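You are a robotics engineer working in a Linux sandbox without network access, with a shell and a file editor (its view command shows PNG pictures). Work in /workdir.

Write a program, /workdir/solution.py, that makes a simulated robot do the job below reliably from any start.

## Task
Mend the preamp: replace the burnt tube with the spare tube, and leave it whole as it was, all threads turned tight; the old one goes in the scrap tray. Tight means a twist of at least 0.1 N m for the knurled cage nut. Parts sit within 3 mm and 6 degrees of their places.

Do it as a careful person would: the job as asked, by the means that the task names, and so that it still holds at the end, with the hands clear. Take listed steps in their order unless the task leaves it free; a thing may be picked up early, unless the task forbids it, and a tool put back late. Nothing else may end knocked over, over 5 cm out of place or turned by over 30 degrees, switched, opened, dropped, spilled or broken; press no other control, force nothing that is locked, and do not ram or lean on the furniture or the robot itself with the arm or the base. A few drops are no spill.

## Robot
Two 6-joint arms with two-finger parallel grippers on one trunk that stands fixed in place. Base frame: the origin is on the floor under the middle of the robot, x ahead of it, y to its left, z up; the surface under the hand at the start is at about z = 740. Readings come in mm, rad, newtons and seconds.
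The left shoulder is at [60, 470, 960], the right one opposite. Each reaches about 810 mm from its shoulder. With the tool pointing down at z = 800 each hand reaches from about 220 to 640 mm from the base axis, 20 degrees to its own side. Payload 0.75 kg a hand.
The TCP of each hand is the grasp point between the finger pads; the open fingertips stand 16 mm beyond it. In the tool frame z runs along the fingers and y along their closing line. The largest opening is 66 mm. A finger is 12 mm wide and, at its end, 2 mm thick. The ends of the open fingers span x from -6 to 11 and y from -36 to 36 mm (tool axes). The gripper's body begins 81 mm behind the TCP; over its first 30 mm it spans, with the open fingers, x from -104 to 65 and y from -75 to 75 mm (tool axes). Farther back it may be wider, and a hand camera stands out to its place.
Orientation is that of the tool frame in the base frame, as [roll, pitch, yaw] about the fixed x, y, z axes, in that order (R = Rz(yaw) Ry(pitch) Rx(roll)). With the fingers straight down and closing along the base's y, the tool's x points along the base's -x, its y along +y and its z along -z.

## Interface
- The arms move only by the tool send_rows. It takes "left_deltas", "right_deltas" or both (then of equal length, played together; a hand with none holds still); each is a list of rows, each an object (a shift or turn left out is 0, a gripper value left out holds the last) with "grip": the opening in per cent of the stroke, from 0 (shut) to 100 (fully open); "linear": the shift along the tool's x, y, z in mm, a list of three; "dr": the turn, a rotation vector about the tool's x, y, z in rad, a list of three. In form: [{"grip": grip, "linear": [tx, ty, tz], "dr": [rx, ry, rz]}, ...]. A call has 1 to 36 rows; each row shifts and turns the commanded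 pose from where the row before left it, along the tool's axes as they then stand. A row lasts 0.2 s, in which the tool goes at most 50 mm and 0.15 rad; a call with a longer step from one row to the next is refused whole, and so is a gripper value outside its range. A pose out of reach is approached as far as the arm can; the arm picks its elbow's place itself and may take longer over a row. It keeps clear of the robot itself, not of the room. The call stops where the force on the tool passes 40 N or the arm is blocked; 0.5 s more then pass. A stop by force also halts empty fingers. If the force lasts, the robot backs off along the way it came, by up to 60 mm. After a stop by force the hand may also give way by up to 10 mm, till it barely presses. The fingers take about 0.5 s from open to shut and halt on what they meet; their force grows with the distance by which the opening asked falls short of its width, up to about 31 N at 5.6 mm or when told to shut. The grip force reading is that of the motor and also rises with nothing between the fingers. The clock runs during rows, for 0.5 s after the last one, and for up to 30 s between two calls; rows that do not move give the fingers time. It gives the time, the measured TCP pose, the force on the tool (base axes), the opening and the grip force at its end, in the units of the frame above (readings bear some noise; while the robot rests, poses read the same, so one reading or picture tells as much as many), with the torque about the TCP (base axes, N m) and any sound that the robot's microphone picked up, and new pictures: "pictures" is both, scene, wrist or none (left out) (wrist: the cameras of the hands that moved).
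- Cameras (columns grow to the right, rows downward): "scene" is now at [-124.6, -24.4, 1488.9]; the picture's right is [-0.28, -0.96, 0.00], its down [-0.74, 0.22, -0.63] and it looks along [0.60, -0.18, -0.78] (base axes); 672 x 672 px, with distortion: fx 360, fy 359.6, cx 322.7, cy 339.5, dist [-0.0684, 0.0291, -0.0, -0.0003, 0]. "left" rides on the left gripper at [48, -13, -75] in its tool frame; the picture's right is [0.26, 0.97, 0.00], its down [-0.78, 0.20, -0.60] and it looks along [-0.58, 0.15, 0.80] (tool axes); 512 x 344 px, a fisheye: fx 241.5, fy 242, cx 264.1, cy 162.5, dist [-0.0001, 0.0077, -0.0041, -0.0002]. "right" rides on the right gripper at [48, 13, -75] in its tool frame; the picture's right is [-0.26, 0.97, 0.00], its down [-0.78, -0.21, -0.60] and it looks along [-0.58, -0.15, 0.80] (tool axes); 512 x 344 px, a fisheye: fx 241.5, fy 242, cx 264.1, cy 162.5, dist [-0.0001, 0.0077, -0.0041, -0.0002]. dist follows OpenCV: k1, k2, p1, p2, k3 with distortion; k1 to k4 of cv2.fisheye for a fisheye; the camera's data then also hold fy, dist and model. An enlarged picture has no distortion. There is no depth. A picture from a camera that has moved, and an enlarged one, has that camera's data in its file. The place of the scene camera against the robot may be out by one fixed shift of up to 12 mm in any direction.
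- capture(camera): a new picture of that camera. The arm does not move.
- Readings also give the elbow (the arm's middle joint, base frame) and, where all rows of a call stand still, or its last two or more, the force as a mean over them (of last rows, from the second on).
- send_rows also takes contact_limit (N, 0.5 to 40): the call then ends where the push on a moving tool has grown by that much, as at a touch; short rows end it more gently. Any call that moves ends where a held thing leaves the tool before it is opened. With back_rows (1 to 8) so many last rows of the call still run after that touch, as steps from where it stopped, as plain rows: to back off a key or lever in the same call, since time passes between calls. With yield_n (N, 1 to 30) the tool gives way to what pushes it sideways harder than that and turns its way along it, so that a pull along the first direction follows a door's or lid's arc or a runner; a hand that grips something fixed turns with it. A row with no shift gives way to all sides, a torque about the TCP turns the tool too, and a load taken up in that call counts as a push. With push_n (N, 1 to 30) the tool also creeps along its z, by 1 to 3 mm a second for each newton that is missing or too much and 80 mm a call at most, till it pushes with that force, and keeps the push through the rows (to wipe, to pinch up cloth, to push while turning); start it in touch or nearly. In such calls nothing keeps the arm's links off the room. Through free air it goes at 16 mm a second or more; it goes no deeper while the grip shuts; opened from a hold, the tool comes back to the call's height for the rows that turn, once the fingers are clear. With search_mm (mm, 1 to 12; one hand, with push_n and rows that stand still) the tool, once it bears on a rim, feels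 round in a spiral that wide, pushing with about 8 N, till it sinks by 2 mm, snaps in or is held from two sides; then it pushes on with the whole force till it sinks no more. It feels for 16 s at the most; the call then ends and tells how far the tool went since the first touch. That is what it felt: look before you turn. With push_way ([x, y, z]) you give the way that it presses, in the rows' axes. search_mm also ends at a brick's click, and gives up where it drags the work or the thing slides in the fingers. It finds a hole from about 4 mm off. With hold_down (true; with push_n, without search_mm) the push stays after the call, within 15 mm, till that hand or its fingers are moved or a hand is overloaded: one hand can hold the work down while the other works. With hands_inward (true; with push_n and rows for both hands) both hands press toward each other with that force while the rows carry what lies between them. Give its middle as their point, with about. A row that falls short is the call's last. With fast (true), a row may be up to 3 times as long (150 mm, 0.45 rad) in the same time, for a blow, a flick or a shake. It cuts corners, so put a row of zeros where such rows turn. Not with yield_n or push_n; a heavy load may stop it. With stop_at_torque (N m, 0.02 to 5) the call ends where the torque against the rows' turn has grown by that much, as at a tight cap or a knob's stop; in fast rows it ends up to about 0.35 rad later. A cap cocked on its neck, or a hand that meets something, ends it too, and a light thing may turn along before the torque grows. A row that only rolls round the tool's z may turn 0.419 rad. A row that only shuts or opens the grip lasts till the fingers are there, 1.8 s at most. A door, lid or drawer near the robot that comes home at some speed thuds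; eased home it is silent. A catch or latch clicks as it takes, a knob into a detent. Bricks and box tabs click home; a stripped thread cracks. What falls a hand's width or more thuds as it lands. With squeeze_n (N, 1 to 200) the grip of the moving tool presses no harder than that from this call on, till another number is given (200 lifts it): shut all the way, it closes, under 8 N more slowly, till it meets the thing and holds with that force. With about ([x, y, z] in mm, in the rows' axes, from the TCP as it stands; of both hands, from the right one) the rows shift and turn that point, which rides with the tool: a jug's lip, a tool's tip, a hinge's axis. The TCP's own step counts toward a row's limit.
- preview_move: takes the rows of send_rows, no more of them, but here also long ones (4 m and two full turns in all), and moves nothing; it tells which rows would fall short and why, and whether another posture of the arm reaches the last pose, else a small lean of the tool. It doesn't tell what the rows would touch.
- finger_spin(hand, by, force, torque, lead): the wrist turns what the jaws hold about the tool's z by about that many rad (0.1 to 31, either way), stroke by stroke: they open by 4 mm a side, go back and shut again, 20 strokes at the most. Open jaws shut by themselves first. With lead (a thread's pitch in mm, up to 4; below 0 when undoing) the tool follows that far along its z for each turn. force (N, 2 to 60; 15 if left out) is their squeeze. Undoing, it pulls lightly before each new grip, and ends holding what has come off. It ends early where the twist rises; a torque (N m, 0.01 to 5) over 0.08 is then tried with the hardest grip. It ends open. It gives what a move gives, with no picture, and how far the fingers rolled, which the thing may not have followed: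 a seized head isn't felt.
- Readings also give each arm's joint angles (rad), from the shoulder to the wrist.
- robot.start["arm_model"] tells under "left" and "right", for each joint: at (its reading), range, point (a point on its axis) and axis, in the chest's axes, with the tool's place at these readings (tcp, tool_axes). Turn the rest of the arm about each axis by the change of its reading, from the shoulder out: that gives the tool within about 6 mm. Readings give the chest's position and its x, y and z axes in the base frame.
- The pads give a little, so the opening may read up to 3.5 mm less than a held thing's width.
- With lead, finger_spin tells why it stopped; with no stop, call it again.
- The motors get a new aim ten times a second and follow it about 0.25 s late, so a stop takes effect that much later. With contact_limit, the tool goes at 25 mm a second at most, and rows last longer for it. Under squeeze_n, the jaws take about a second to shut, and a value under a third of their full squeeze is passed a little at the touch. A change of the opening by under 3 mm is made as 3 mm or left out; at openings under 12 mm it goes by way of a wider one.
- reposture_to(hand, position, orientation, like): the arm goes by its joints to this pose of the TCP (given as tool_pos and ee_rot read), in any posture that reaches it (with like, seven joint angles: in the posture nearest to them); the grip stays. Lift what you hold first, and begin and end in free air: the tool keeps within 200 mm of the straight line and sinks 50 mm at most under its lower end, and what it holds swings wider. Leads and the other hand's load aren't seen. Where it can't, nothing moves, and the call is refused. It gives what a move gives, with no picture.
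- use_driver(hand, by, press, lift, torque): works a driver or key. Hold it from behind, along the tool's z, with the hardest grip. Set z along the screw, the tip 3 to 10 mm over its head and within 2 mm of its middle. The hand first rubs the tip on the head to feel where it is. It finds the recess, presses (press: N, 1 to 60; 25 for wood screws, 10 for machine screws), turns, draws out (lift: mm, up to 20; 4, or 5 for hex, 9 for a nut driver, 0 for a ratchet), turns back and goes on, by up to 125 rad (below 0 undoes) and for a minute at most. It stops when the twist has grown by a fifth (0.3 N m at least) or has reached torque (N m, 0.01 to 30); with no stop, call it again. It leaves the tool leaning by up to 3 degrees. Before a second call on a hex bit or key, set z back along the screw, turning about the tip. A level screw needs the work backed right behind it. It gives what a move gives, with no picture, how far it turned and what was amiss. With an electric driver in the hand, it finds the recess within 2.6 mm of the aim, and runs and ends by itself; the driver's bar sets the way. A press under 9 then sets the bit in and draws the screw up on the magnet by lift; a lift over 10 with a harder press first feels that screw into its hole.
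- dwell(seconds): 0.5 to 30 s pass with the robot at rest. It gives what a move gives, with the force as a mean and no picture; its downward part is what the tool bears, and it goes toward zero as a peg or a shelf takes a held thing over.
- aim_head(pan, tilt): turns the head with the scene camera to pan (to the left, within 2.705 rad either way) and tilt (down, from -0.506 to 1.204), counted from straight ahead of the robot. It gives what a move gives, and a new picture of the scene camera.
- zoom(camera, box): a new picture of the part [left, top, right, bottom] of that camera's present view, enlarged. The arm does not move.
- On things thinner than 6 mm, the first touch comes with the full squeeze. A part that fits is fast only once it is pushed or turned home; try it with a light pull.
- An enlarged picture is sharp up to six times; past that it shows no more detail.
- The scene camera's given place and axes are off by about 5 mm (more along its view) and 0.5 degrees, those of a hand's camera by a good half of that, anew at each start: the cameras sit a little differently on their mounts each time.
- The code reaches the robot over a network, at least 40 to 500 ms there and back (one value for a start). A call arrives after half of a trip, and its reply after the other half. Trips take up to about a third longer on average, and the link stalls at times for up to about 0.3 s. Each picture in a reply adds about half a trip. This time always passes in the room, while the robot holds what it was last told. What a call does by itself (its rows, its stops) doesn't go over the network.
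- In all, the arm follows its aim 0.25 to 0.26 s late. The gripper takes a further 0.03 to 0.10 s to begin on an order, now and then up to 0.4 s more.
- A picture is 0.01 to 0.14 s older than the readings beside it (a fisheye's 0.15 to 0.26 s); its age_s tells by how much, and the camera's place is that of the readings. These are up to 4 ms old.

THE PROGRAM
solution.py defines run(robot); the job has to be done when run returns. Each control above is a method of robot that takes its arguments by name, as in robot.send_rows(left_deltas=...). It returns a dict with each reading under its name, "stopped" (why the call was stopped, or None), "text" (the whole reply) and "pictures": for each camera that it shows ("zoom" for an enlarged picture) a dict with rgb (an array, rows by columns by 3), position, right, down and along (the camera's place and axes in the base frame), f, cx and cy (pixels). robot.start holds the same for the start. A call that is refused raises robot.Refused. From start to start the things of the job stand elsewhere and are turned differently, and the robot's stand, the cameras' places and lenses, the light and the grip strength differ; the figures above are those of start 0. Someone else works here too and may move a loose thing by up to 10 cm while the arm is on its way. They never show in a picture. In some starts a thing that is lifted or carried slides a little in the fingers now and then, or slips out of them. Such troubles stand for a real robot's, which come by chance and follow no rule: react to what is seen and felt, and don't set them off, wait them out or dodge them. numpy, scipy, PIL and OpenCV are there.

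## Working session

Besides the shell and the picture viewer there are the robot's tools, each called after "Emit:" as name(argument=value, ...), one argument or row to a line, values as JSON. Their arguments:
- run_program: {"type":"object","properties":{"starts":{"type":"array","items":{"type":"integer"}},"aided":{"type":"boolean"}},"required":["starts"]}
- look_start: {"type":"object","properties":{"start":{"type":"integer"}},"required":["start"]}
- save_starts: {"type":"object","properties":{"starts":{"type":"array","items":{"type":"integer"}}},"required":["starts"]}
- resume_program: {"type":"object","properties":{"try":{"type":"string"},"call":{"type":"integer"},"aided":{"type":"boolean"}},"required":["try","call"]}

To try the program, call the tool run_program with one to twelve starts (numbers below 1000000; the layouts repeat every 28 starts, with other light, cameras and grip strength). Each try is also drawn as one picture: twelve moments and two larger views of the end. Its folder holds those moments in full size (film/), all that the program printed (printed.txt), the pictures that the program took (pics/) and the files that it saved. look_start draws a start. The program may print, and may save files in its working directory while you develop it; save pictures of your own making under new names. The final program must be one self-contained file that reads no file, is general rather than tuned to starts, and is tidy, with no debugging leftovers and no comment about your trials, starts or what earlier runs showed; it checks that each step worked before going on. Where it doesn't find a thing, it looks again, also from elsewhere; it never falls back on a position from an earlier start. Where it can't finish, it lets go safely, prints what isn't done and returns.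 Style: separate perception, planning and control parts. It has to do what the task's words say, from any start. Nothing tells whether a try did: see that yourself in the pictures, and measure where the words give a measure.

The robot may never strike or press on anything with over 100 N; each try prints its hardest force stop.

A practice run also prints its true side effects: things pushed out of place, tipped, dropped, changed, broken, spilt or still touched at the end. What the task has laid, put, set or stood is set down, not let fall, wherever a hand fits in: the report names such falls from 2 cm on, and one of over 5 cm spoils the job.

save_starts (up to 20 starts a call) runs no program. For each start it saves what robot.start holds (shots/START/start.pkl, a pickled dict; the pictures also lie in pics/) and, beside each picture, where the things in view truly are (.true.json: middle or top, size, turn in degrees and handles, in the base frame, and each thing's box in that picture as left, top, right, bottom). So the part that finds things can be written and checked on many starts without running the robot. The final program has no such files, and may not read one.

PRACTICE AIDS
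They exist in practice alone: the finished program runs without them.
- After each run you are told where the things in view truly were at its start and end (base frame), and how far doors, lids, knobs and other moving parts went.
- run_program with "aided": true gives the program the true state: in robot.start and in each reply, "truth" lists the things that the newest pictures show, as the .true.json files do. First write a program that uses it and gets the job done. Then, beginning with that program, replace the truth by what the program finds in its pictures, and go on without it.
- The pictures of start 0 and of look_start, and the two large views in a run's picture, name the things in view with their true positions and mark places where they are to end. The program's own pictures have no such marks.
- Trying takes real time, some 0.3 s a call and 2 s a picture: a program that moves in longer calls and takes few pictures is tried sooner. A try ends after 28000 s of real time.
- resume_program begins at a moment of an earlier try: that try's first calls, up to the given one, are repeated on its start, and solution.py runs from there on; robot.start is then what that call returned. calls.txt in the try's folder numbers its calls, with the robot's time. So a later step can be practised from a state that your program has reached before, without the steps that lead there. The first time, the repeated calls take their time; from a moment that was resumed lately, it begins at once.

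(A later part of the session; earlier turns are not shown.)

```bash
cd /workdir && cat build.sh && wc -l src/*.py && cat src/f_job.py
```

```text
#!/bin/bash
cd /workdir; python - <<'PY'
import glob, ast
text = "\n\n\n".join(open(p).read().strip("\n") for p in sorted(glob.glob("src/*.py"))) + "\n"
ast.parse(text); open("final.py", "w").write(text)
PY
wc final.py
   123 src/a_geom.py
   389 src/ba_vision.py
   273 src/bb_parts.py
   173 src/bc_find.py
   148 src/bd_fallen.py
   269 src/be_bench.py
   161 src/c_kin.py
   318 src/cc_plan.py
   368 src/d_hand.py
   564 src/f_job.py
   137 src/g_job.py
  2923 total


# ======================================================================
# Control: the moves that the job is made of
# ======================================================================

WRIST_END, NUT_IN_HAND, AWKWARD = 2.8, np.array([0.7, 0, 11.0]), 3.5


class Worker:
    def __init__(self, robot):
        self.link = Link(robot)
        self.hands = [Hand(self.link, side) for side in ("left", "right")]
        self.bench = Bench(self.link, self.hands)

    # ---- getting about

    @staticmethod
    def home_of(hand):
        return upright((250, 550 * hand.sign, 1080), 0)

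    def at_home(self, hand):
        return norm(hand.miss(self.home_of(hand))[:3]) < 40

    def travel(self, hand, goal):
        """Takes the hand to goal round all known things, the other hand having gone out of its way."""
        for other in self.hands:
            if other is not hand and not self.at_home(other):
                self.go(other, self.home_of(other))
        self.go(hand, goal)

    def go(self, hand, goal):
        obstacles, pace = self.bench.obstacles(), 26.0 if hand.held else 40.0
        for _ in range(3):
            if hand.follow(plan_route(hand, goal, obstacles, pace)):
                return
            if self.link.reply["stopped"]:
                break
        raise Setback(f"the {hand.side} arm was stopped on its way: {self.link.reply['stopped']}")

    def withdraw(self):
        for hand in self.hands:
            if not self.at_home(hand):
                self.go(hand, self.home_of(hand))

    # ---- finding things

    def find_preamp(self):
        self.withdraw()
        for pan, tilt in ((0.25, 0.95), (0.0, 0.85), (0.4, 1.05), (-0.3, 1.0)):
            self.link.call("aim_head", pan=pan, tilt=tilt)
            if self.bench.find_preamp():
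                return
        raise Setback("the preamp was not found")

    def calibrate(self, hand):
        """Measures the hand's camera against its fingers, and the arm against the preamp."""
        bench = self.bench
        for station in mount_poses(hand, bench.free, bench.obstacles())[:4]:
            self.travel(hand, station)
            if hand.find_mount():
                break
        else:
            raise Setback(f"the {hand.side} camera does not see its fingers")
        sightings = 0
        for back, height, yaw in ((40, 270, 0), (40, 240, -60), (80, 290, -30), (60, 260, 40)):
            self.travel(hand, upright(carry(bench.preamp.frame, (-back, 60 * hand.sign, height)),
                                      yaw * DEG * hand.sign))
            sightings += bench.bearings(hand)
            if sightings == 2:
                return
        raise Setback(f"the {hand.side} camera does not see the preamp")

    def look_from_above(self, point):
        """Takes a free hand to where its camera sees round a point; gives that hand, or None."""
        station = lookout([hand for hand in self.hands if not hand.held], point, self.bench.obstacles())
        if station:
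            station[0].grip(STROKE)
            self.travel(*station)
        return station and station[0]

    def look_round(self, part, point):
        """Looks for a fallen part round a point, from one side after another; tells whether it was found."""
        bench, point = self.bench, np.r_[point[:2], TABLE + 50]
        self.withdraw()
        sightings = [bench.sighting(bench.scene_view(point + lattice((-120, 120), (-130, 130), (-50, 90), 300)),
                                    part, bench.arms())]
        for offset in ((20, 0, 0), (-80, 0, 0), (60, 80, 0), (60, -80, 0)):
            hand = self.look_from_above(point + offset)
            if hand:
                view = hand.view()
                slack = 1.5 if norm(point - bench.preamp.middle) < 250 and bench.bearings(hand, view) else 5.0
                sightings.insert(0, bench.sighting(view, part, [hand.fingers(3)], slack))
                if len(sightings) > 2 and isinstance(part, Nut) and bench.find_fallen(part, sightings, point, 0.4):
                    sightings[0] = bench.sighting(hand.close_view(part.corners, 2.5), part, [hand.fingers(3)], slack)
                if len(sightings) > 2 and bench.find_fallen(part, sightings, point):
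                    return True
        return False

    def look_in_tray(self, tube):
        """Looks into the tray from one side and then another; tells whether the tube lies in it."""
        for offset in (0, -70):
            hand = self.look_from_above(self.bench.tray.middle + X * offset)
            if hand and self.bench.find_in_tray(hand, tube):
                return True
        return False

    def find_fallen(self, part):
        """Looks for a part where it fell; a nut or the bar, which may lie on its side, also where its colour shows."""
        bench, point = self.bench, part.last[:3, 3]
        if (part in bench.tubes and bench.tray.known and norm(point - bench.tray.middle) < 200
                and self.look_in_tray(part)):
            part.fallen = False
            return
        if (part.topples or bench.over_seat(part)) and self.look_round(part, point):
            return
        if part.topples:
            self.withdraw()
            if any(self.look_round(part, hint) for hint in bench.hints(part)):
                return
        if part.known:
            part.lose()
        part.fallen = False

    def find(self, thing):
        """Makes sure of a thing's place: by the scene camera, else by the hands' cameras from several sides."""
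        bench = self.bench
        if thing.fallen:
            self.find_fallen(thing)
        bench.survey()
        if thing.place is None and not all(map(self.at_home, self.hands)):
            self.withdraw()
            bench.survey()
        near = bench.preamp.middle * Y if thing.last is None else thing.last[:3, 3]
        points = lattice((200, 560), (-260, 580), TABLE, 210)
        for point in sorted(points, key=lambda point: norm((point - near)[:2]))[:8]:
            hand = None if thing.known else self.look_from_above(point)
            if hand:
                bench.scan(hand, thing, point)
        if not thing.known:
            thing.fallen = thing.tumbled
            raise Setback(f"the {thing.name} was not found")

    def glance(self, hand):
        """Takes the hand's bearings from high over the preamp and brings it back; tells whether that worked."""
        bench = self.bench
        back, station = inv(bench.preamp.frame) @ hand.frame, lookout([hand], bench.preamp.middle, bench.obstacles())
        if station is None:
            return False
        self.travel(*station)
        if not bench.bearings(hand):
            return False
        self.travel(hand, bench.preamp.frame @ back)
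        return True

    def sight(self, hand, thing, clear=False):
        """Looks at a thing before the hand comes nearer; a hand that is still clear may also look from elsewhere."""
        bench = self.bench
        if bench.preamp in (thing, thing.bearer) and not thing.askew:
            if not (bench.bearings(hand) or clear and self.glance(hand)):
                raise Setback("the preamp is not where it was")
        elif not (bench.locate_askew if thing.askew else bench.locate)(hand, thing):
            thing.lose(fallen=thing.askew)
            raise Setback(f"the {thing.name} is not where it was")

    def look(self, hand, clear=False):
        """Measures the held thing against the fingers and the hand against the preamp."""
        self.bench.measure_hold(hand)
        self.sight(hand, self.bench.preamp, clear)

    # ---- taking and putting

    def reach(self, hand, thing, grasp):
        """Brings the open fingers round a thing, looking as they come."""
        hand.grip(thing.opening)
        self.travel(hand, shifted(thing.frame @ grasp, Z * 55))
        self.sight(hand, thing, clear=True)
        self.close_in(hand, thing, grasp)

    def close_in(self, hand, thing, grasp):
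        for _ in range(2):
            hand.glide(shifted(thing.frame @ grasp, Z * 27), pace=10)
            self.sight(hand, thing)
            hand.glide(thing.frame @ grasp, pace=5)
            if hand.miss(thing.frame @ grasp)[2] > -5.5:
                hand.settle(thing.frame @ grasp, across=0.9, height=1.2, tilt=0.02, tries=3)
                return
            thing.doubt = self.bench.preamp.doubt = 3.0
        raise Setback(f"the fingers do not get round the {thing.name}")

    def clasp(self, hand, thing):
        hand.relax(grip_row(0), squeeze_n=thing.squeeze)
        self.check_grip(hand, thing)

    @staticmethod
    def check_grip(hand, thing):
        if abs(hand.opening - thing.width) > 3.5:
            if thing.askew or thing.bearer is None:
                thing.lose(fallen=thing.askew or bool(thing.topples))
            raise Setback(f"the {thing.name} is not between the fingers")

    @staticmethod
    def comes_free(hand, forces, proof=np.inf):
        """Pulls upwards with these forces in turn; where the thing stays, the hand goes back to where it was.

        It stays, too, once the pull reads as proof (N): what gives then is the pads' hold on it.
        """
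        start = hand.frame
        for force in forces:
            for _ in range(3):
                rise = hand.press(force * Z)
                if hand.position[2] > start[2, 3] + 11:
                    return True
                if rise < 1.5 or -hand.force[2] > proof:
                    break
            if -hand.force[2] > proof:
                break
        hand.glide(start, pace=4)
        return False

    def take(self, thing, plan):
        hand, preamp = plan.hand, self.bench.preamp
        rise, plugged = thing.rise if thing.bearer else 45.0, isinstance(thing, Tube) and thing.bearer is preamp
        self.reach(hand, thing, plan.turn @ plan.grasp)
        start = clear = thing.frame @ plan.turn @ plan.grasp
        if isinstance(thing, Cage) and thing.askew:
            clear = shifted(preamp.frame @ thing.seat, Z * (thing.place - thing.seat)[2, 3]) @ plan.grasp
        self.clasp(hand, thing)
        offset = (inv(hand.frame) @ start)[:3, 3] * [1, 0, 1]
        if plugged and not self.comes_free(hand, (4, 7, 10, 14, 18)):
            raise Setback("the tube does not come out of its socket")
        hand.held, thing.bearer, thing.place = thing, hand, pose(offset) @ inv(plan.grasp)
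        thing.doubt, thing.seated, thing.askew = 3.0 if thing.askew else 1.5, False, False
        hand.glide(shifted(start, Z * 12), shifted(clear, Z * rise), pace=8)
        self.bench.measure_hold(hand)

    def parking(self, thing):
        bench = self.bench
        places = parking_places(thing, bench.free, bench.obstacles(thing, bench.trunk), bench.preamp.middle)
        tilts = thing.topples if thing.askew or thing.bearer in self.hands else ()
        handy = within_easy_reach(self.hands, places)
        return (handy if isinstance(thing, Bar) else places) + tilted(thing, handy, tilts)

    def best_for(self, hand, places):
        """The best of the places for the held thing as it is held, or None."""
        return places.best(hand, inv(hand.held.place), hand.held.opening, self.bench.obstacles())[1]

    def plan_fetch(self, thing, goals, hands, *without):
        """A plan that carries a thing to one of the goals, or first to a handier spot on the table; and its places."""
        obstacles = self.bench.obstacles(thing, *without)
        plan = plan_carry(hands, thing, goals, obstacles)
        if plan is None or plan.cost > AWKWARD and thing.bearer is None:
            places = relay_places(hands, thing, self.parking(thing), goals, obstacles)
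            relay = plan_carry(self.hands, thing, places, obstacles)
            if relay and (plan is None or relay.cost < 1.5 * plan.cost):
                return relay, places
        return plan, goals

    def make_room(self, thing, goals, hands):
        """Where no hand can get at a thing: tries a nut by its faces, or takes away the part that is in the way."""
        bench = self.bench
        if isinstance(thing, Nut) and thing.frame[2, 2] < 0.5 and not thing.on_edge:
            thing.on_edge = True
            return
        for part in (bench.spare, *bench.nuts, bench.bar, bench.cage):
            if part is thing or not part.known or part.bearer and part is not bench.cage:
                continue
            on_top = [nut for nut in bench.nuts if part.bearer and nut.bearer is bench.preamp and not nut.askew]
            if norm(part.middle - thing.middle) < 250 and self.plan_fetch(thing, goals, hands, part, *on_top)[0]:
                for each in (*on_top, part):
                    self.park(each, make_room=False)
                return

    def park(self, part, make_room=True):
        """Takes a part off the preamp, or from where it lies, and lays it on the table."""
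        if isinstance(part, Nut) and part.bearer is self.bench.preamp and not part.askew:
            self.unscrew(part)
        self.bench.survey()
        places = self.parking(part)
        self.set_down(self.fetch(part, places, self.hands, make_room), places)

    def fetch(self, thing, goals, hands, make_room=True):
        """Takes a thing up in a grip that suits one of the goals, by way of a handier spot on the table if need be."""
        if thing.bearer in self.hands:
            if thing.bearer in hands and self.best_for(thing.bearer, goals) is not None:
                return thing.bearer
            self.set_down(thing.bearer, self.parking(thing))
            self.find(thing)
        plan, places = self.plan_fetch(thing, goals, hands)
        if places is not goals:
            self.take(thing, plan)
            self.set_down(plan.hand, places)
            if not thing.known:
                self.find(thing)
            plan = plan_carry(hands, thing, goals, self.bench.obstacles(thing))
        if plan is None:
            if make_room:
                self.make_room(thing, goals, hands)
            raise Setback(f"no hand could get at the {thing.name}")
        self.take(thing, plan)
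        return plan.hand

    def release(self, hand, bearer):
        thing, hand.held = hand.held, None
        thing.hand_to(bearer)
        hand.relax(grip_row(thing.opening), {})
        hand.glide(shifted(hand.frame, 40 * (-hand.frame[:3, 2] if thing.on_edge else Z)), pace=12)

    def set_down(self, hand, places, vessel=None):
        """Sets the held thing down at the best place, on the table or in a vessel, and lets go once it bears."""
        thing = hand.held
        for lift in (0, 5, 11):
            goal = self.best_for(hand, Options(shifted(places.frames, Z * lift), places.costs))
            if goal is not None:
                break
        else:
            raise Setback(f"there is no place for the {thing.name}")
        self.travel(hand, shifted(goal @ inv(thing.place), Z * 45))
        self.bench.measure_hold(hand)
        if vessel:
            place = inv(vessel.frame) @ goal
            self.sight(hand, vessel)
            goal = vessel.frame @ place
            hand.glide(shifted(goal @ inv(thing.place), Z * 35), pace=8)
        tool = goal @ inv(thing.place)
        hand.glide(shifted(tool, Z * 9), pace=8)
        hand.glide(shifted(tool, -Z * (2 + lift / 2)), pace=3, push=-Z * (thing.weight + 0.7), rest=1)
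        if hand.miss(tool)[2] < -8:
            raise Setback(f"something is in the way of the {thing.name}")
        self.release(hand, vessel)
        if thing.topples and thing.frame[2, 2] < np.cos(12 * DEG):
            thing.lose(fallen=True)
        elif not vessel:
            thing.lay(thing.spot)
            thing.doubt = 3.0

    def seat(self, hand, places):
        """Lowers the held part into its seat on the preamp and presses it home."""
        part, preamp, goal = hand.held, self.bench.preamp, self.best_for(hand, places)
        if goal is None:
            raise Setback(f"the {part.name} cannot be put in as it is held")
        place = inv(preamp.frame) @ goal

        def tool(height, aside=0 * Z):
            return shifted(preamp.frame @ place, Z * height + aside) @ inv(part.place)

        def amiss():
            return carry(part.frame, Z * part.lead) - carry(preamp.frame @ place, Z * part.lead)

        self.travel(hand, tool(part.rise))
        self.look(hand, clear=True)
        if isinstance(part, Cage):
            hand.settle(tool(part.rise), across=1.0, height=3, tilt=0.012, tries=3)
        for _ in range(5):
            hand.glide(tool(part.entry + 6), pace=7)
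            self.look(hand)
            hand.settle(tool(part.entry + 4), carry(part.place, Z * part.lead),
                        across=0.5, height=2, tilt=0.008, tries=5)
            self.link.sounds, part.doubt = "", 2.0
            hand.glide(tool(part.entry - 8), pace=2.5, rest=1)
            if amiss()[2] > part.entry - 5:
                hand.feel_in()
            if amiss()[2] < part.entry - 4 and norm(amiss()[:2]) < 7:
                hand.glide(tool(0, amiss() * [1, 1, 0]), pace=2.5, rest=1)
                if self.press_home(hand, place) or self.swing_in(hand, place) and self.press_home(hand, place):
                    break
            hand.glide(tool(part.entry + 6, amiss() * [1, 1, 0]), pace=7)
        else:
            raise Setback(f"the {part.name} does not go home")
        self.release(hand, preamp)
        part.place, preamp.doubt = place, 1.5
        self.check_seat(hand, part)

    def press_home(self, hand, place):
        """Presses the held part down; a tube is home when it snaps in, any other part when it is seen to be down."""
        part = hand.held
        for force in part.presses:
            if "snap" not in self.link.sounds:
                hand.press(-force * Z)
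        hand.relax({})
        if isinstance(part, Tube):
            return "snap" in self.link.sounds
        self.look(hand)
        amiss = twist_between(self.bench.preamp.frame @ place, part.frame)
        return amiss[2] < 4 and norm(amiss[:2]) < 4.5 and norm(amiss[3:]) < 0.04

    def swing_in(self, hand, place):
        """Where just one end of the held part is on its post, swings the other across its own; tells whether it did."""
        part, seat = hand.held, self.bench.preamp.frame @ place
        holes = [(0, side * POST_Y, part.lead) for side in (-1, 1)]
        low, high = sorted(carry(part.frame, holes), key=lambda hole: hole[2])
        if isinstance(part, Tube) or high[2] - low[2] < 0.6 * part.entry:
            return False
        start, askew = hand.frame, twist_between(seat, part.frame)[5]
        hand.glide(*(twist_pose(np.r_[0, 0, -sink, 0, 0, swing - askew], low) @ start
                     for sink, swing in ((1, 0), (2, -0.025), (3, 0.025), (4, 0))), pace=1.2, push=-2 * Z)
        hand.glide(shifted(hand.frame, Z * (seat[2, 3] - part.frame[2, 3])), pace=2.5, rest=1)
        return True

    def check_seat(self, hand, part):
        """A part that has been let go must show in its seat; for a tube, whose glass may not, its snap will do."""
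        amiss = self.bench.measure_seat(hand, part)
        if amiss is None and not isinstance(part, Tube):
            part.lose(fallen=True)
            raise Setback(f"the {part.name} does not show in its place")
        part.seated = amiss is None or (max(norm(amiss[:2]), amiss[2]) < 4 and norm(amiss[3:]) < 0.05)
        if not part.seated:
            part.put(twist_pose(amiss, part.middle) @ part.frame)
            part.askew = True
            raise Setback(f"the {part.name} does not sit in its place")

    # ---- the nuts

    def over_post(self, hand, nut, height, wrist, point=NUT_IN_HAND):
        """The tool with this point of it on the nut's post and its last joint at wrist, as upright as it can be."""
        goal = carry(self.bench.preamp.frame, (*nut.seat[:2, 3], height))
        tool = upright(goal, 0)
        for _ in range(4):
            tool = hand.within_reach(shifted(tool, goal - carry(tool, point)))
            tool = tool @ flat(0 * Z, hand.sign * hand.model.postures(tool[None])[0, 5] - wrist)
        return shifted(tool, goal - carry(tool, point))

    def hand_for(self, nut):
        spot = carry(self.bench.preamp.frame, nut.seat[:3, 3])
        return min(self.hands, key=lambda hand: norm(spot - hand.kinematics.shoulder))

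    def grip_on_post(self, hand, nut, wrist):
        """The tool round a nut on its post, with the fingertips clear of the cage however it leans."""
        lean = norm(self.over_post(hand, nut, NUT_FOOT, wrist)[:2, 2])
        return self.over_post(hand, nut, NUT_FOOT + max(6 + 0.45 * (nut.place[2, 3] - NUT_FOOT), 5.6 + 14 * lean),
                              wrist)

    def regrip(self, hand, nut, wrist):
        """Shuts the fingers on a nut on its post with the last joint at wrist, from afar or after a stroke.

        The wrist turns back above the nut, where the open fingers cannot catch in the cage.
        """
        grip = self.grip_on_post(hand, nut, wrist)
        if norm(hand.miss(grip)[:3]) > 15:
            self.reach(hand, nut, inv(nut.frame) @ grip)
        else:
            hand.relax(grip_row(nut.opening))
            hand.lift(27, pace=8)
            hand.roll(wrist - hand.wrist)
            self.bench.preamp.doubt = 1.5
            self.close_in(hand, nut, inv(nut.frame) @ grip)
        hand.settle(self.grip_on_post(hand, nut, wrist), NUT_IN_HAND, across=0.8, height=1.4, tilt=0.03)
        self.clasp(hand, nut)

    @staticmethod
    def count_turn(nut, angle):
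        nut.place[2, 3] = np.clip(nut.place[2, 3] + PITCH * angle / (2 * np.pi), NUT_FOOT, NUT_FOOT + THREAD)

    def unscrew(self, nut):
        """Turns a nut off its post and lifts it clear."""
        hand, nut.seated = self.hand_for(nut), False
        for _ in range(12):
            self.regrip(hand, nut, -WRIST_END)
            start, grasp = hand.wrist, inv(nut.frame) @ hand.frame
            hand.roll(WRIST_END - start)
            self.check_grip(hand, nut)
            self.count_turn(nut, hand.wrist - start)
            if nut.place[2, 3] > NUT_FOOT + THREAD - 0.2 and self.comes_free(hand, (3, 4, 5.5)):
                break
        else:
            raise Setback(f"the {nut.name} does not come off")
        hand.held, nut.bearer, nut.place = nut, hand, inv(upright(Z * grasp[2, 3], 0))
        nut.doubt = 2.0
        hand.lift(25, pace=10)
        self.bench.measure_hold(hand)

    @staticmethod
    def held_true(nut):
        """Tells whether a held nut can be turned about its own axis, with the fingertips clear of the cage."""
        foot = nut.place[:3, 3]
        return 13.0 < foot[2] < 21 and abs(foot[0] - NUT_IN_HAND[0]) < 2.8 and -nut.place[2, 2] > np.cos(0.14)

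    def screw_on(self, hand):
        """Sets the held nut on its post and turns it till its thread holds against a pull."""
        nut = hand.held

        def tool(foot):
            return self.over_post(hand, nut, foot, WRIST_END, carry(nut.place, 0 * Z))

        self.travel(hand, tool(POST_TOP + 28))
        self.look(hand, clear=True)
        for push in (5, 6.5, 8, 8):
            hand.glide(tool(POST_TOP + 6), pace=7)
            self.look(hand)
            if nut.wrong_way_up or not self.held_true(nut):
                break
            hand.settle(tool(POST_TOP + 3), carry(nut.place, 0 * Z), across=0.4, height=1.5, tilt=0.02)
            hand.glide(tool(NUT_FOOT + THREAD - 2), pace=2, rest=1)
            start = hand.position
            hand.press(-push * Z)
            if hand.miss(tool(NUT_FOOT + THREAD))[2] < 5.5:
                nut.misses += 1
                for _ in range(3):
                    if hand.wrist > 1 - WRIST_END and norm((hand.position - start)[:2]) < 5:
                        hand.roll(-WRIST_END - hand.wrist, pace=0.25, push=-push * Z, stop_at_torque=0.2)
            if not self.comes_free(hand, (3, 4.5), proof=15.5):
                hand.held, nut.bearer, nut.place = None, self.bench.preamp, shifted(nut.seat, Z * (THREAD - 0.9))
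                nut.misses = 0
                return
            hand.roll(WRIST_END - hand.wrist)
            self.bench.preamp.doubt = 2.0
        self.set_down(hand, self.parking(nut))
        raise Setback(f"the thread of the {nut.name} does not take")

    def turn_over(self, nut):
        """Lays a nut on its side, and from there on its other face."""
        places = turning_places(self.hands, nut, self.parking(nut), self.bench.obstacles(nut))
        self.set_down(self.fetch(nut, places, self.hands), places)
        top = nut.last[:3, 2]
        self.find(nut)
        if nut.askew:
            nut.put(nut.frame @ nut.turned(Y * np.pi * (nut.frame[:3, 2] @ top > 0)))
            places = self.parking(nut)
            self.set_down(self.fetch(nut, places, self.hands), places)
        nut.misses = 0

    def tighten(self, nut):
        """Runs a nut down in strokes; the last bit goes in small steps."""
        hand = self.hand_for(nut)
        for _ in range(12):
            self.regrip(hand, nut, WRIST_END)
            start = hand.wrist
            run = min(2 * np.pi * (nut.place[2, 3] - NUT_FOOT) / PITCH - 2.0, start + WRIST_END)
            if run > 0.3:
                hand.roll(-run, pace=0.35, stop_at_torque=0.08)
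            tight = self.wind_up(hand, nut)
            self.count_turn(nut, hand.wrist - start)
            if tight and self.stays_tight(hand, nut):
                break
        else:
            nut.place, nut.misses = shifted(nut.seat, Z * THREAD), 3
            raise Setback(f"the {nut.name} does not come tight")
        hand.relax(grip_row(nut.opening), {})
        hand.lift(40, pace=12)
        run_down = nut.place[2, 3] < NUT_FOOT + 2
        nut.place, self.bench.preamp.doubt = nut.seat.copy(), 1.5
        amiss = self.bench.measure_seat(hand, nut)
        nut.seated = amiss is None or amiss[2] < (4.5 if run_down else 2.8)
        if not nut.seated:
            nut.place = shifted(nut.seat, Z * THREAD)
            raise Setback(f"the {nut.name} has jammed on its thread")

    def stays_tight(self, hand, nut):
        """Tells whether a fresh grip meets the twist of a tight nut again."""
        self.regrip(hand, nut, min(hand.wrist + 1.2, WRIST_END))
        twists = []
        while len(twists) < 5 and max(twists, default=0) < 0.24:
            twists.append(hand.wind(-0.15))
        return twists[-1] >= 0.24 or np.median(twists[-3:]) > 0.16

    def wind_up(self, hand, nut):
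        """Turns on in small steps to the end of the stroke; tells whether the twist is that of a tight nut."""
        twists = [0.0, 0.0]
        while hand.wrist > 0.2 - WRIST_END and len(twists) < 32:
            self.check_grip(hand, nut)
            twists.append(hand.wind(-0.2))
            if min(twists[-3:]) > 0.12 or min(twists[-2:]) > 0.17:
                return True
        return False
```

```bash
cd /workdir && cat src/g_job.py
```

```text
# ======================================================================
# Control: the job, step by step
# ======================================================================

TRIES_PER_STEP = 12


class Job(Worker):
    """Picks each step from where the parts are, so that it can go on after any setback."""

    def __init__(self, robot):
        super().__init__(robot)
        self.uncalibrated, self.burnt = list(self.hands), None

    def steps_left(self):
        """What remains to be done, in its order: each step's name, its method and that method's arguments."""
        bench, steps = self.bench, []
        if self.uncalibrated:
            steps.append(("find the things on the bench", self.orient))
        steps += [(f"find where the {part.name} fell", self.find, part) for part in bench.movable if part.fallen]
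        in_the_way = [part for part in (*bench.nuts, bench.cage, bench.bar)
                      if part.askew or not bench.spare.seated and (part.bearer is not None or not part.known)]
        in_the_way.sort(key=lambda part: part.askew and part.middle[2] < TABLE + 85)
        steps += [(f"take the {part.name} off", self.remove, part) for part in in_the_way]
        if self.burnt is None or self.burnt.bearer is not bench.tray:
            steps.append(("lay the burnt tube in the scrap tray", self.scrap))
        for part in (bench.spare, bench.bar, bench.cage):
            if steps or not part.seated:
                steps.append((f"fit the {part.name}", self.fit, part))
        opened = bool(steps)
        return steps + [(f"screw the {nut.name} tight", self.fasten, nut)
                        for nut in bench.nuts[::-1] if opened or not nut.seated]

    def orient(self):
        bench = self.bench
        self.find_preamp()
        bench.find_leaflet()
        bench.survey()
        bench.preamp.doubt = 0.2
        while self.uncalibrated:
            self.calibrate(self.uncalibrated[0])
            self.uncalibrated.pop(0)
        for thing in (bench.spare, bench.tray):
            if thing.place is None:
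                self.find(thing)

    def remove(self, part):
        if part.known:
            self.park(part)
        else:
            self.find(part)

    def scrap(self):
        bench = self.bench
        if self.burnt is None:
            self.withdraw()
            self.burnt = bench.burnt_tube()
            if self.burnt is None:
                raise Setback("the burnt tube cannot be told from the others")
            self.burnt.see_as_burnt()
            bench.spare.seat = self.burnt.seat
        self.find(bench.tray)
        if self.burnt.place is None:
            self.find(self.burnt)
        places = tray_places(bench.tray)
        self.set_down(self.fetch(self.burnt, places, self.hands), places, bench.tray)
        if not self.look_in_tray(self.burnt):
            self.burnt.lose(fallen=True)
            raise Setback("the burnt tube does not show in the tray")

    def fit(self, part):
        self.find(part)
        places = likenesses(part, self.bench.preamp.frame @ part.seat, part.rise, fitting=True)
        self.seat(self.fetch(part, places, self.hands), places)

    def fasten(self, nut):
        if nut.bearer is self.bench.preamp and nut.place[2, 3] > NUT_FOOT + THREAD - 0.2:
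            self.unscrew(nut)
        if nut.wrong_way_up:
            self.find(nut)
            self.turn_over(nut)
        if nut.bearer is not self.bench.preamp:
            self.find(nut)
            places = self.parking(nut)
            self.screw_on(self.fetch(nut, Options(places.frames, places.costs, fitting=True), [self.hand_for(nut)]))
        self.tighten(nut)

    def recover(self):
        """After a setback: lets go of what is not being carried, clears the view and looks at the preamp afresh."""
        bench = self.bench
        for hand in self.hands:
            if not hand.held and hand.squeeze > 5:
                hand.relax(grip_row(hand.opening + 11), {})
        if bench.cage.fallen and bench.over_seat(bench.cage):
            bench.cage.bearer, bench.cage.place, bench.cage.askew = bench.preamp, shifted(bench.cage.seat, 8 * Z), True
        self.find_preamp()
        bench.preamp.doubt = 3.0

    def work(self):
        """Takes the steps one by one. Whatever cuts a step short, the next begins with a fresh look."""
        failures, shaken = [], False
        while self.steps_left():
            name, step, *arguments = self.steps_left()[0]
            if failures.count(name) == TRIES_PER_STEP:
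                return
            try:
                if shaken:
                    self.recover()
                shaken = False
                step(*arguments)
            except Exception as setback:
                print(f"Setback while trying to {name}: {setback}.")
                failures.append(name)
                shaken = True

    def leave(self):
        """Sets down whatever is still held and takes the hands away."""
        for hand in self.hands:
            try:
                if hand.held:
                    self.set_down(hand, self.parking(hand.held))
                elif hand.squeeze > 5:
                    hand.relax(grip_row(hand.opening + 11), {})
                if not self.at_home(hand):
                    self.go(hand, self.home_of(hand))
            except Exception as setback:
                print(f"The {hand.side} hand is not clear: {setback}.")


def run(robot):
    job = Job(robot)
    job.work()
    job.leave()
    left = [name for name, *_ in job.steps_left()]
    print("Not done: " + "; ".join(left) + "." if left else "The preamp is mended.")
```

```bash
cd /workdir && cat src/bb_parts.py
```

```text
# ======================================================================
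# Perception: models of the things
# ======================================================================

WOOD, BLACK, TEAL, GREY = tone(225, 180, 125), tone(40, 37, 40), tone(50, 75, 85), tone(88, 82, 76)
RED, GOLD, SILVER, CREAM = tone(140, 58, 40), tone(190, 145, 40), tone(190, 180, 175), tone(140, 115, 85)
IVORY, BROWN, SCARLET, PAPER = tone(170, 155, 130), tone(160, 112, 68), tone(185, 48, 42), tone(200, 185, 165)
AMBER = tone(135, 85, 35)

TABLE = 740.0
POST_Y, SOCKET_YS, PITCH, THREAD = 88.0, (-47.0, 0.0, 47.0), 1.0, 6.0
DECK, POST_TOP, TUBE_FOOT, BAR_FOOT, CAGE_FOOT, NUT_FOOT = 50.3, 143.0, 52.0, 123.0, 51.0, 135.0
NUT_HEIGHT, BAR_HEIGHT, CAGE_TOP, HANDLE_TOP, TUBE_HEIGHT, TRAY_FLOOR = 12.0, 9.0, 84.0, 100.5, 77.0, 4.0


def finger_solids(opening, colour=UNKNOWN, margin=0.0):
    """Both fingers in the tool frame, grown by margin."""
    solids = []
    for side in (-1, 1):
        wedge = np.array([(-1.1, 0, 15), (8.4, 0, 15), (-1.1, 2.4, 15), (8.4, 2.4, 15),
                          (-20.8, 5.4, -40), (19, 5.4, -40), (-20.8, 27.5, -40), (19, 27.5, -40)])
        wedge += margin * np.array([(x, y, z) for z in (1, 0) for y in (-1, 1) for x in (-1, 1)])
        root = np.array([(x, y, z) for y in (5, 29) for x, z in
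                         ((17, -32), (25, -33), (30, -39), (30, -48), (22, -80), (-28, -80), (-28, -52), (-21, -38))],
                        float)
        for corners in (wedge, root):
            corners[:, 1] = side * (corners[:, 1] + opening / 2)
        solids += [Hull(wedge, colour, () if margin else ((0, 1), (0, 4), (3, 7))), Hull(root)]
    return solids


def patch(xs, ys, z, spacing=4.0):
    return lattice(xs, ys, z, spacing)


def border(xs, ys, z, spacing=4.0):
    return np.vstack([patch(x, ys, z, spacing) for x in xs] + [patch(xs, y, z, spacing) for y in ys])


class Thing:
    """A thing with its model and its place in the frame of what bears it: the preamp, a hand, or the table.

    solids are what the cameras see and bulk is what the hands keep clear of. rest is its frame against
    the spot where it lies on the table. marks are level sets of points over that spot, each with the
    shade it shows. A turn by period about the upright leaves it looking the same, and each of its reversals
    much the same. berth is the room that is kept round it, and opening how wide the fingers come to it.

    A part of the preamp has a seat there: it is clear of the rest rise mm above it, begins to fit entry mm
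    above it with its point at the height lead, and goes home under the presses (N). After a fall it may lie
    askew: its first guesses may then be out by play (rad), and when it is let go at one of the tilts in
    topples it comes to rest on a face or a side. A part on_edge is taken by its two flat faces.
    """

    solids, bulk, marks, rest, period, reversals = [], [], [], np.eye(4), 2 * np.pi, ()
    weight, berth, width, opening, squeeze = 0.0, 50.0, 0.0, 0.0, 30
    rise, entry, lead, presses = 45.0, 0.0, 0.0, ()
    fallen, tumbled, askew, on_edge, play, topples = False, False, False, False, 0.15, ()

    def __init__(self, name, place=None, bearer=None):
        self.name, self.place, self.bearer = name, place, bearer
        self.seat, self.seated = None if bearer is None else place.copy(), bearer is not None
        self.doubt, self.last, self.denials = 5.0, None, 0
        corners = np.vstack([solid.bounds for solid in self.bulk])
        self.extent = Box(*zip(corners.min(0), corners.max(0)), UNKNOWN)

    @property
    def known(self):
        return self.place is not None and (not isinstance(self.bearer, Thing) or self.bearer.known)

    @property
    def frame(self):
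        return self.place if self.bearer is None else self.bearer.frame @ self.place

    @property
    def body(self):
        return self.solids, self.frame

    @property
    def corners(self):
        return carry(self.frame, lattice(*zip(self.extent.low, self.extent.high), 1000))

    @property
    def centre(self):
        return self.extent.bounds.mean(0)

    @property
    def middle(self):
        return carry(self.frame, self.centre)

    @property
    def shade(self):
        return self.marks[0][0] if self.marks else None

    @property
    def surface(self):
        """Points on its bulk, in its own frame."""
        return np.unique(np.vstack([solid.surface() for solid in self.bulk]).round(2), axis=0)

    @property
    def spot(self):
        return self.frame @ inv(self.rest)

    def put(self, frame):
        self.place = frame if self.bearer is None else inv(self.bearer.frame) @ frame

    def hand_to(self, bearer):
        frame = self.frame
        self.bearer = bearer
        self.put(frame)

    def lay(self, spot, level=TABLE):
        self.bearer, self.place = None, flat((*spot[:2, 3], level), yaw_of(spot)) @ self.rest

    def lose(self, fallen=False):
        self.last, self.bearer, self.place = self.frame, None, None
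        self.fallen, self.seated, self.askew, self.on_edge = fallen, False, False, False
        self.tumbled |= fallen

    def drop(self):
        self.lose(fallen=True)

    def turned(self, vector):
        """The motion, in its own frame, that turns it about its centre."""
        return twist_pose(np.r_[0, 0, 0, vector], self.centre)


class Preamp(Thing):
    """Without its loose parts; the origin lies on the table under the middle socket, x points to its back."""

    bulk = [Box((-39, 116), (-110, 110), (1, DECK), TEAL, 1.5),
            Box((60.9, 107.7), (7.2, 82.7), (40, 95.8), BLACK, 4),
            *(Cylinder(86, y, 12, (40, 90.3), SILVER, 2) for y in (-35.3, -75.2)),
            *(Cylinder(0, y, 4.8, (40, BAR_FOOT - 2), SHINY, weight=0.6) for y in (-POST_Y, POST_Y)),
            *(Cylinder(0, y, 2.9, (BAR_FOOT - 2, POST_TOP - 2), SHINY, weight=0.6) for y in (-POST_Y, POST_Y))]
    solids = [*bulk, Box((-39.4, -39), (-109, 109), (2, DECK - 1), CREAM, weight=0),
              *(Cylinder(0, y, 17, (40, 62.3), IVORY) for y in SOCKET_YS)]
    marks = [("pale", np.vstack([circle(6, 90, 86, y) for y in (-35.3, -75.2)])),
             ("dark", patch((70, 102), (14, 76), 95)),
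             ("teal", patch(-34, (-104, 104), DECK)),
             ("not dark", np.vstack([patch((-39, 0), y, 0) for y in (-124, 124)]))]
    closed_marks = [*marks, ("pale", patch((-2, 2), (-18, 18), CAGE_FOOT + HANDLE_TOP)),
                    ("dark", border((-22, 22), (-102, 102), NUT_FOOT))]


class Cage(Thing):
    ends = sorted([side * slot + edge for side in (-1, 1) for slot in (40, 54, 68) for edge in (-3.7, 3.7)]
                  + [-106, 106])
    sheet = (CAGE_TOP - 1.5, CAGE_TOP)
    handle = Box((-6.5, 6.5), (-23, 23), (CAGE_TOP - 2, HANDLE_TOP), SILVER, 2)
    solids = [handle]
    for first in range(0, len(ends), 2):
        solids.append(Box((-17, 17), ends[first:first + 2], sheet, BLACK))
    for side in (-1, 1):
        solids += [Box((side * 17, side * 28), (-106, 106), sheet, BLACK),
                   Box((-28, 28), (side * 103, side * 106), (0, sheet[0]), BLACK),
                   Box((side * 24, side * 27), (-103, 103), (2, sheet[0] - 1), UNKNOWN, weight=0)]
    bulk = [handle, Box((-28, 28), (-106, 106), (0, CAGE_TOP), BLACK)]
    marks = [("pale", patch((-2, 2), (-18, 18), HANDLE_TOP)), ("dark", border((-22, 22), (-100, 100), CAGE_TOP)),
             ("not dark", border((-42, 42), (-122, 122), CAGE_TOP))]
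    period, weight, width, opening = np.pi, 2.8, 13.5, 30.0
    rise, entry, lead, presses, play = 105.0, 10.0, CAGE_TOP, (4, 6), 0.06


class Bar(Thing):
    bulk = [Box((-12.2, 12.2), (-98, 98), (0, BAR_HEIGHT), RED)]
    solids = [*bulk, *(Cylinder(0, y, radius, (BAR_HEIGHT - 0.1, BAR_HEIGHT + 0.05), BLACK, weight=0.6)
                       for y, radius in ((-POST_Y, 3.4), (POST_Y, 3.4), *((y, 5.0) for y in SOCKET_YS)))]
    marks = [("red", border((-8, 8), (-93, 93), BAR_HEIGHT)), ("not red", border((-24, 24), (-110, 110), BAR_HEIGHT))]
    period, weight, entry, presses, topples = np.pi, 0.5, 20.0, (2, 4), (-0.9,)

    @property
    def width(self):
        return 8.0 if self.on_edge else 23.0

    @property
    def opening(self):
        return self.width + 15


class Nut(Thing):
    bulk = [Cylinder(0, 0, 9.7, (0, NUT_HEIGHT), GOLD, 0.7)]
    solids = [*bulk, *(Cylinder(0, 0, 2.6, (face - 0.05, face + 0.05), SHINY) for face in (0, NUT_HEIGHT))]
    marks = [("gold", circle(6, NUT_HEIGHT)), ("not gold", circle(20, NUT_HEIGHT / 2))]
    period, weight, squeeze, play, misses = 0.0, 0.3, 200, 0.25, 0

    @property
    def width(self):
        return 10.8 if self.on_edge else 18.2

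    @property
    def opening(self):
        return 25.0 if self.on_edge else 29.0

    @property
    def topples(self):
        return (-np.pi / 2,) if self.on_edge else (-0.75, -0.55, -0.3, 0.3, 0.55, 0.75)

    @property
    def wrong_way_up(self):
        """Its faces look alike, but only one takes the thread."""
        return self.tumbled and self.misses >= 3

    def drop(self):
        """After a fall either face may be up."""
        super().drop()
        self.misses = 0


class Tube(Thing):
    """The origin lies between the ends of the pins, z points to the tip."""

    solids = [Cylinder(0, 0, 7.5, (0, 11.5), UNKNOWN, weight=0), Cylinder(0, 0, 14.5, (11.5, 27), BLACK, 1),
              Cylinder(0, 0, 7.3, (31, 54), GREY, weight=0.7), Dome(58, 13.2, SHINY)]
    bulk = [Cylinder(0, 0, 9, (0, 12), BLACK), Cylinder(0, 0, 14, (12, 63), BLACK),
            Cylinder(0, 0, 9, (63, 70), BLACK), Cylinder(0, 0, 2.5, (70, TUBE_HEIGHT), BLACK)]
    rest = pose((-38.5, 0, 15.3), rot(Y * 92.5 * DEG))
    marks = [("black", patch((-24, -14), (-11, 11), 14, 2.5)), ("dim", patch((-6, 14), (-4, 4), 14, 2.5)),
             ("not dark", np.vstack([patch((-2, 14), y, 14) for y in (-14, 14)])),
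             ("wood", border((-50, 48), (-26, 26), 8))]
    burnt_marks = [("dark", marks[0][1]), ("pale", patch((23, 27), (-4, 4), 23, 2))]
    reversals = flat(0 * X, np.pi), flat(-38.5 * X, np.pi)
    weight, berth, width, squeeze = 0.4, 110.0, 25.0, 26
    entry, presses = 11.0, (4, 8, 11, 14)

    @property
    def opening(self):
        return 34.0 if self.askew and self.frame[2, 2] < 0.5 else 36.0

    def see_as_burnt(self):
        """A burnt tube's glass is brown and its dome white."""
        self.name = "burnt tube"
        self.solids = [*Tube.solids[:2], Cylinder(0, 0, 13, (27, 59), AMBER), Tube.solids[3]]
        self.marks = [("dim", patch((-24, 14), (-8, 8), 14, 2.5)), self.burnt_marks[1], Tube.marks[3]]


class Tray(Thing):
    bulk = [Box((-65, 65), (-45, 45), (0, TRAY_FLOOR), SCARLET),
            *(Box((side * 62, side * 65), (-45, 45), (0, 26), SCARLET) for side in (-1, 1)),
            *(Box((-65, 65), (side * 42, side * 45), (0, 26), SCARLET) for side in (-1, 1))]
    solids = [Hull([(x * (65 - taper), y * (45 - taper), z) for z, taper in ((0, 3), (26, 0))
                    for x, y in ((1, 1), (-1, 1), (-1, -1), (1, -1))], SCARLET,
                   [(first + side, first + (side + 1) % 4) for first in (0, 4) for side in range(4)])]
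    marks = [("red", border((-60, 60), (-40, 40), 26)), ("red", patch((-40, 40), (-24, 24), 26, 8)),
             ("not red", border((-72, 72), (-52, 52), 26))]
    period, berth = np.pi, 70.0


class Stand(Thing):
    bulk = [Box((-30, 30), (-30, 30), (0, 18), BROWN)]
    solids = [*bulk, Cylinder(0, 0, 10.5, (17.9, 18.05), tone(95, 62, 35))]
    marks = [("brown", border((-24, 24), (-24, 24), 18)), ("dim", circle(5, 18)),
             ("not brown", border((-42, 42), (-42, 42), 12)), ("wood", border((-46, 46), (-46, 46), 6))]
    period = np.pi / 2


class Leaflet(Thing):
    """The folded card behind the preamp; the origin is the middle of its front foot."""

    bulk = [Hull([(x, y, z) for y in (-210, 210) for x, z in ((0, 0), (193, 0), (125, 265), (135, 265))], PAPER)]
    solids = bulk
    marks = [("paper", patch(8, (-200, 200), 12)), ("not paper", patch(-14, (-200, 200), 0)),
             *(("paper", np.vstack([patch(z / 2, y, z) for y in (-203, 203)])) for z in (60, 140)),
             *(("not paper", np.vstack([patch(z / 2, y, z) for y in (-225, 225)])) for z in (30, 90))]


class Trunk(Thing):
    """The robot's own plate with the feet of its arms."""

    bulk = [Box((-300, 175), (-620, 620), (793, 834), UNKNOWN, weight=0),
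            *(Cylinder(60, y, 105, (834, 925), UNKNOWN, weight=0) for y in (-470, 470))]
    solids = bulk
```

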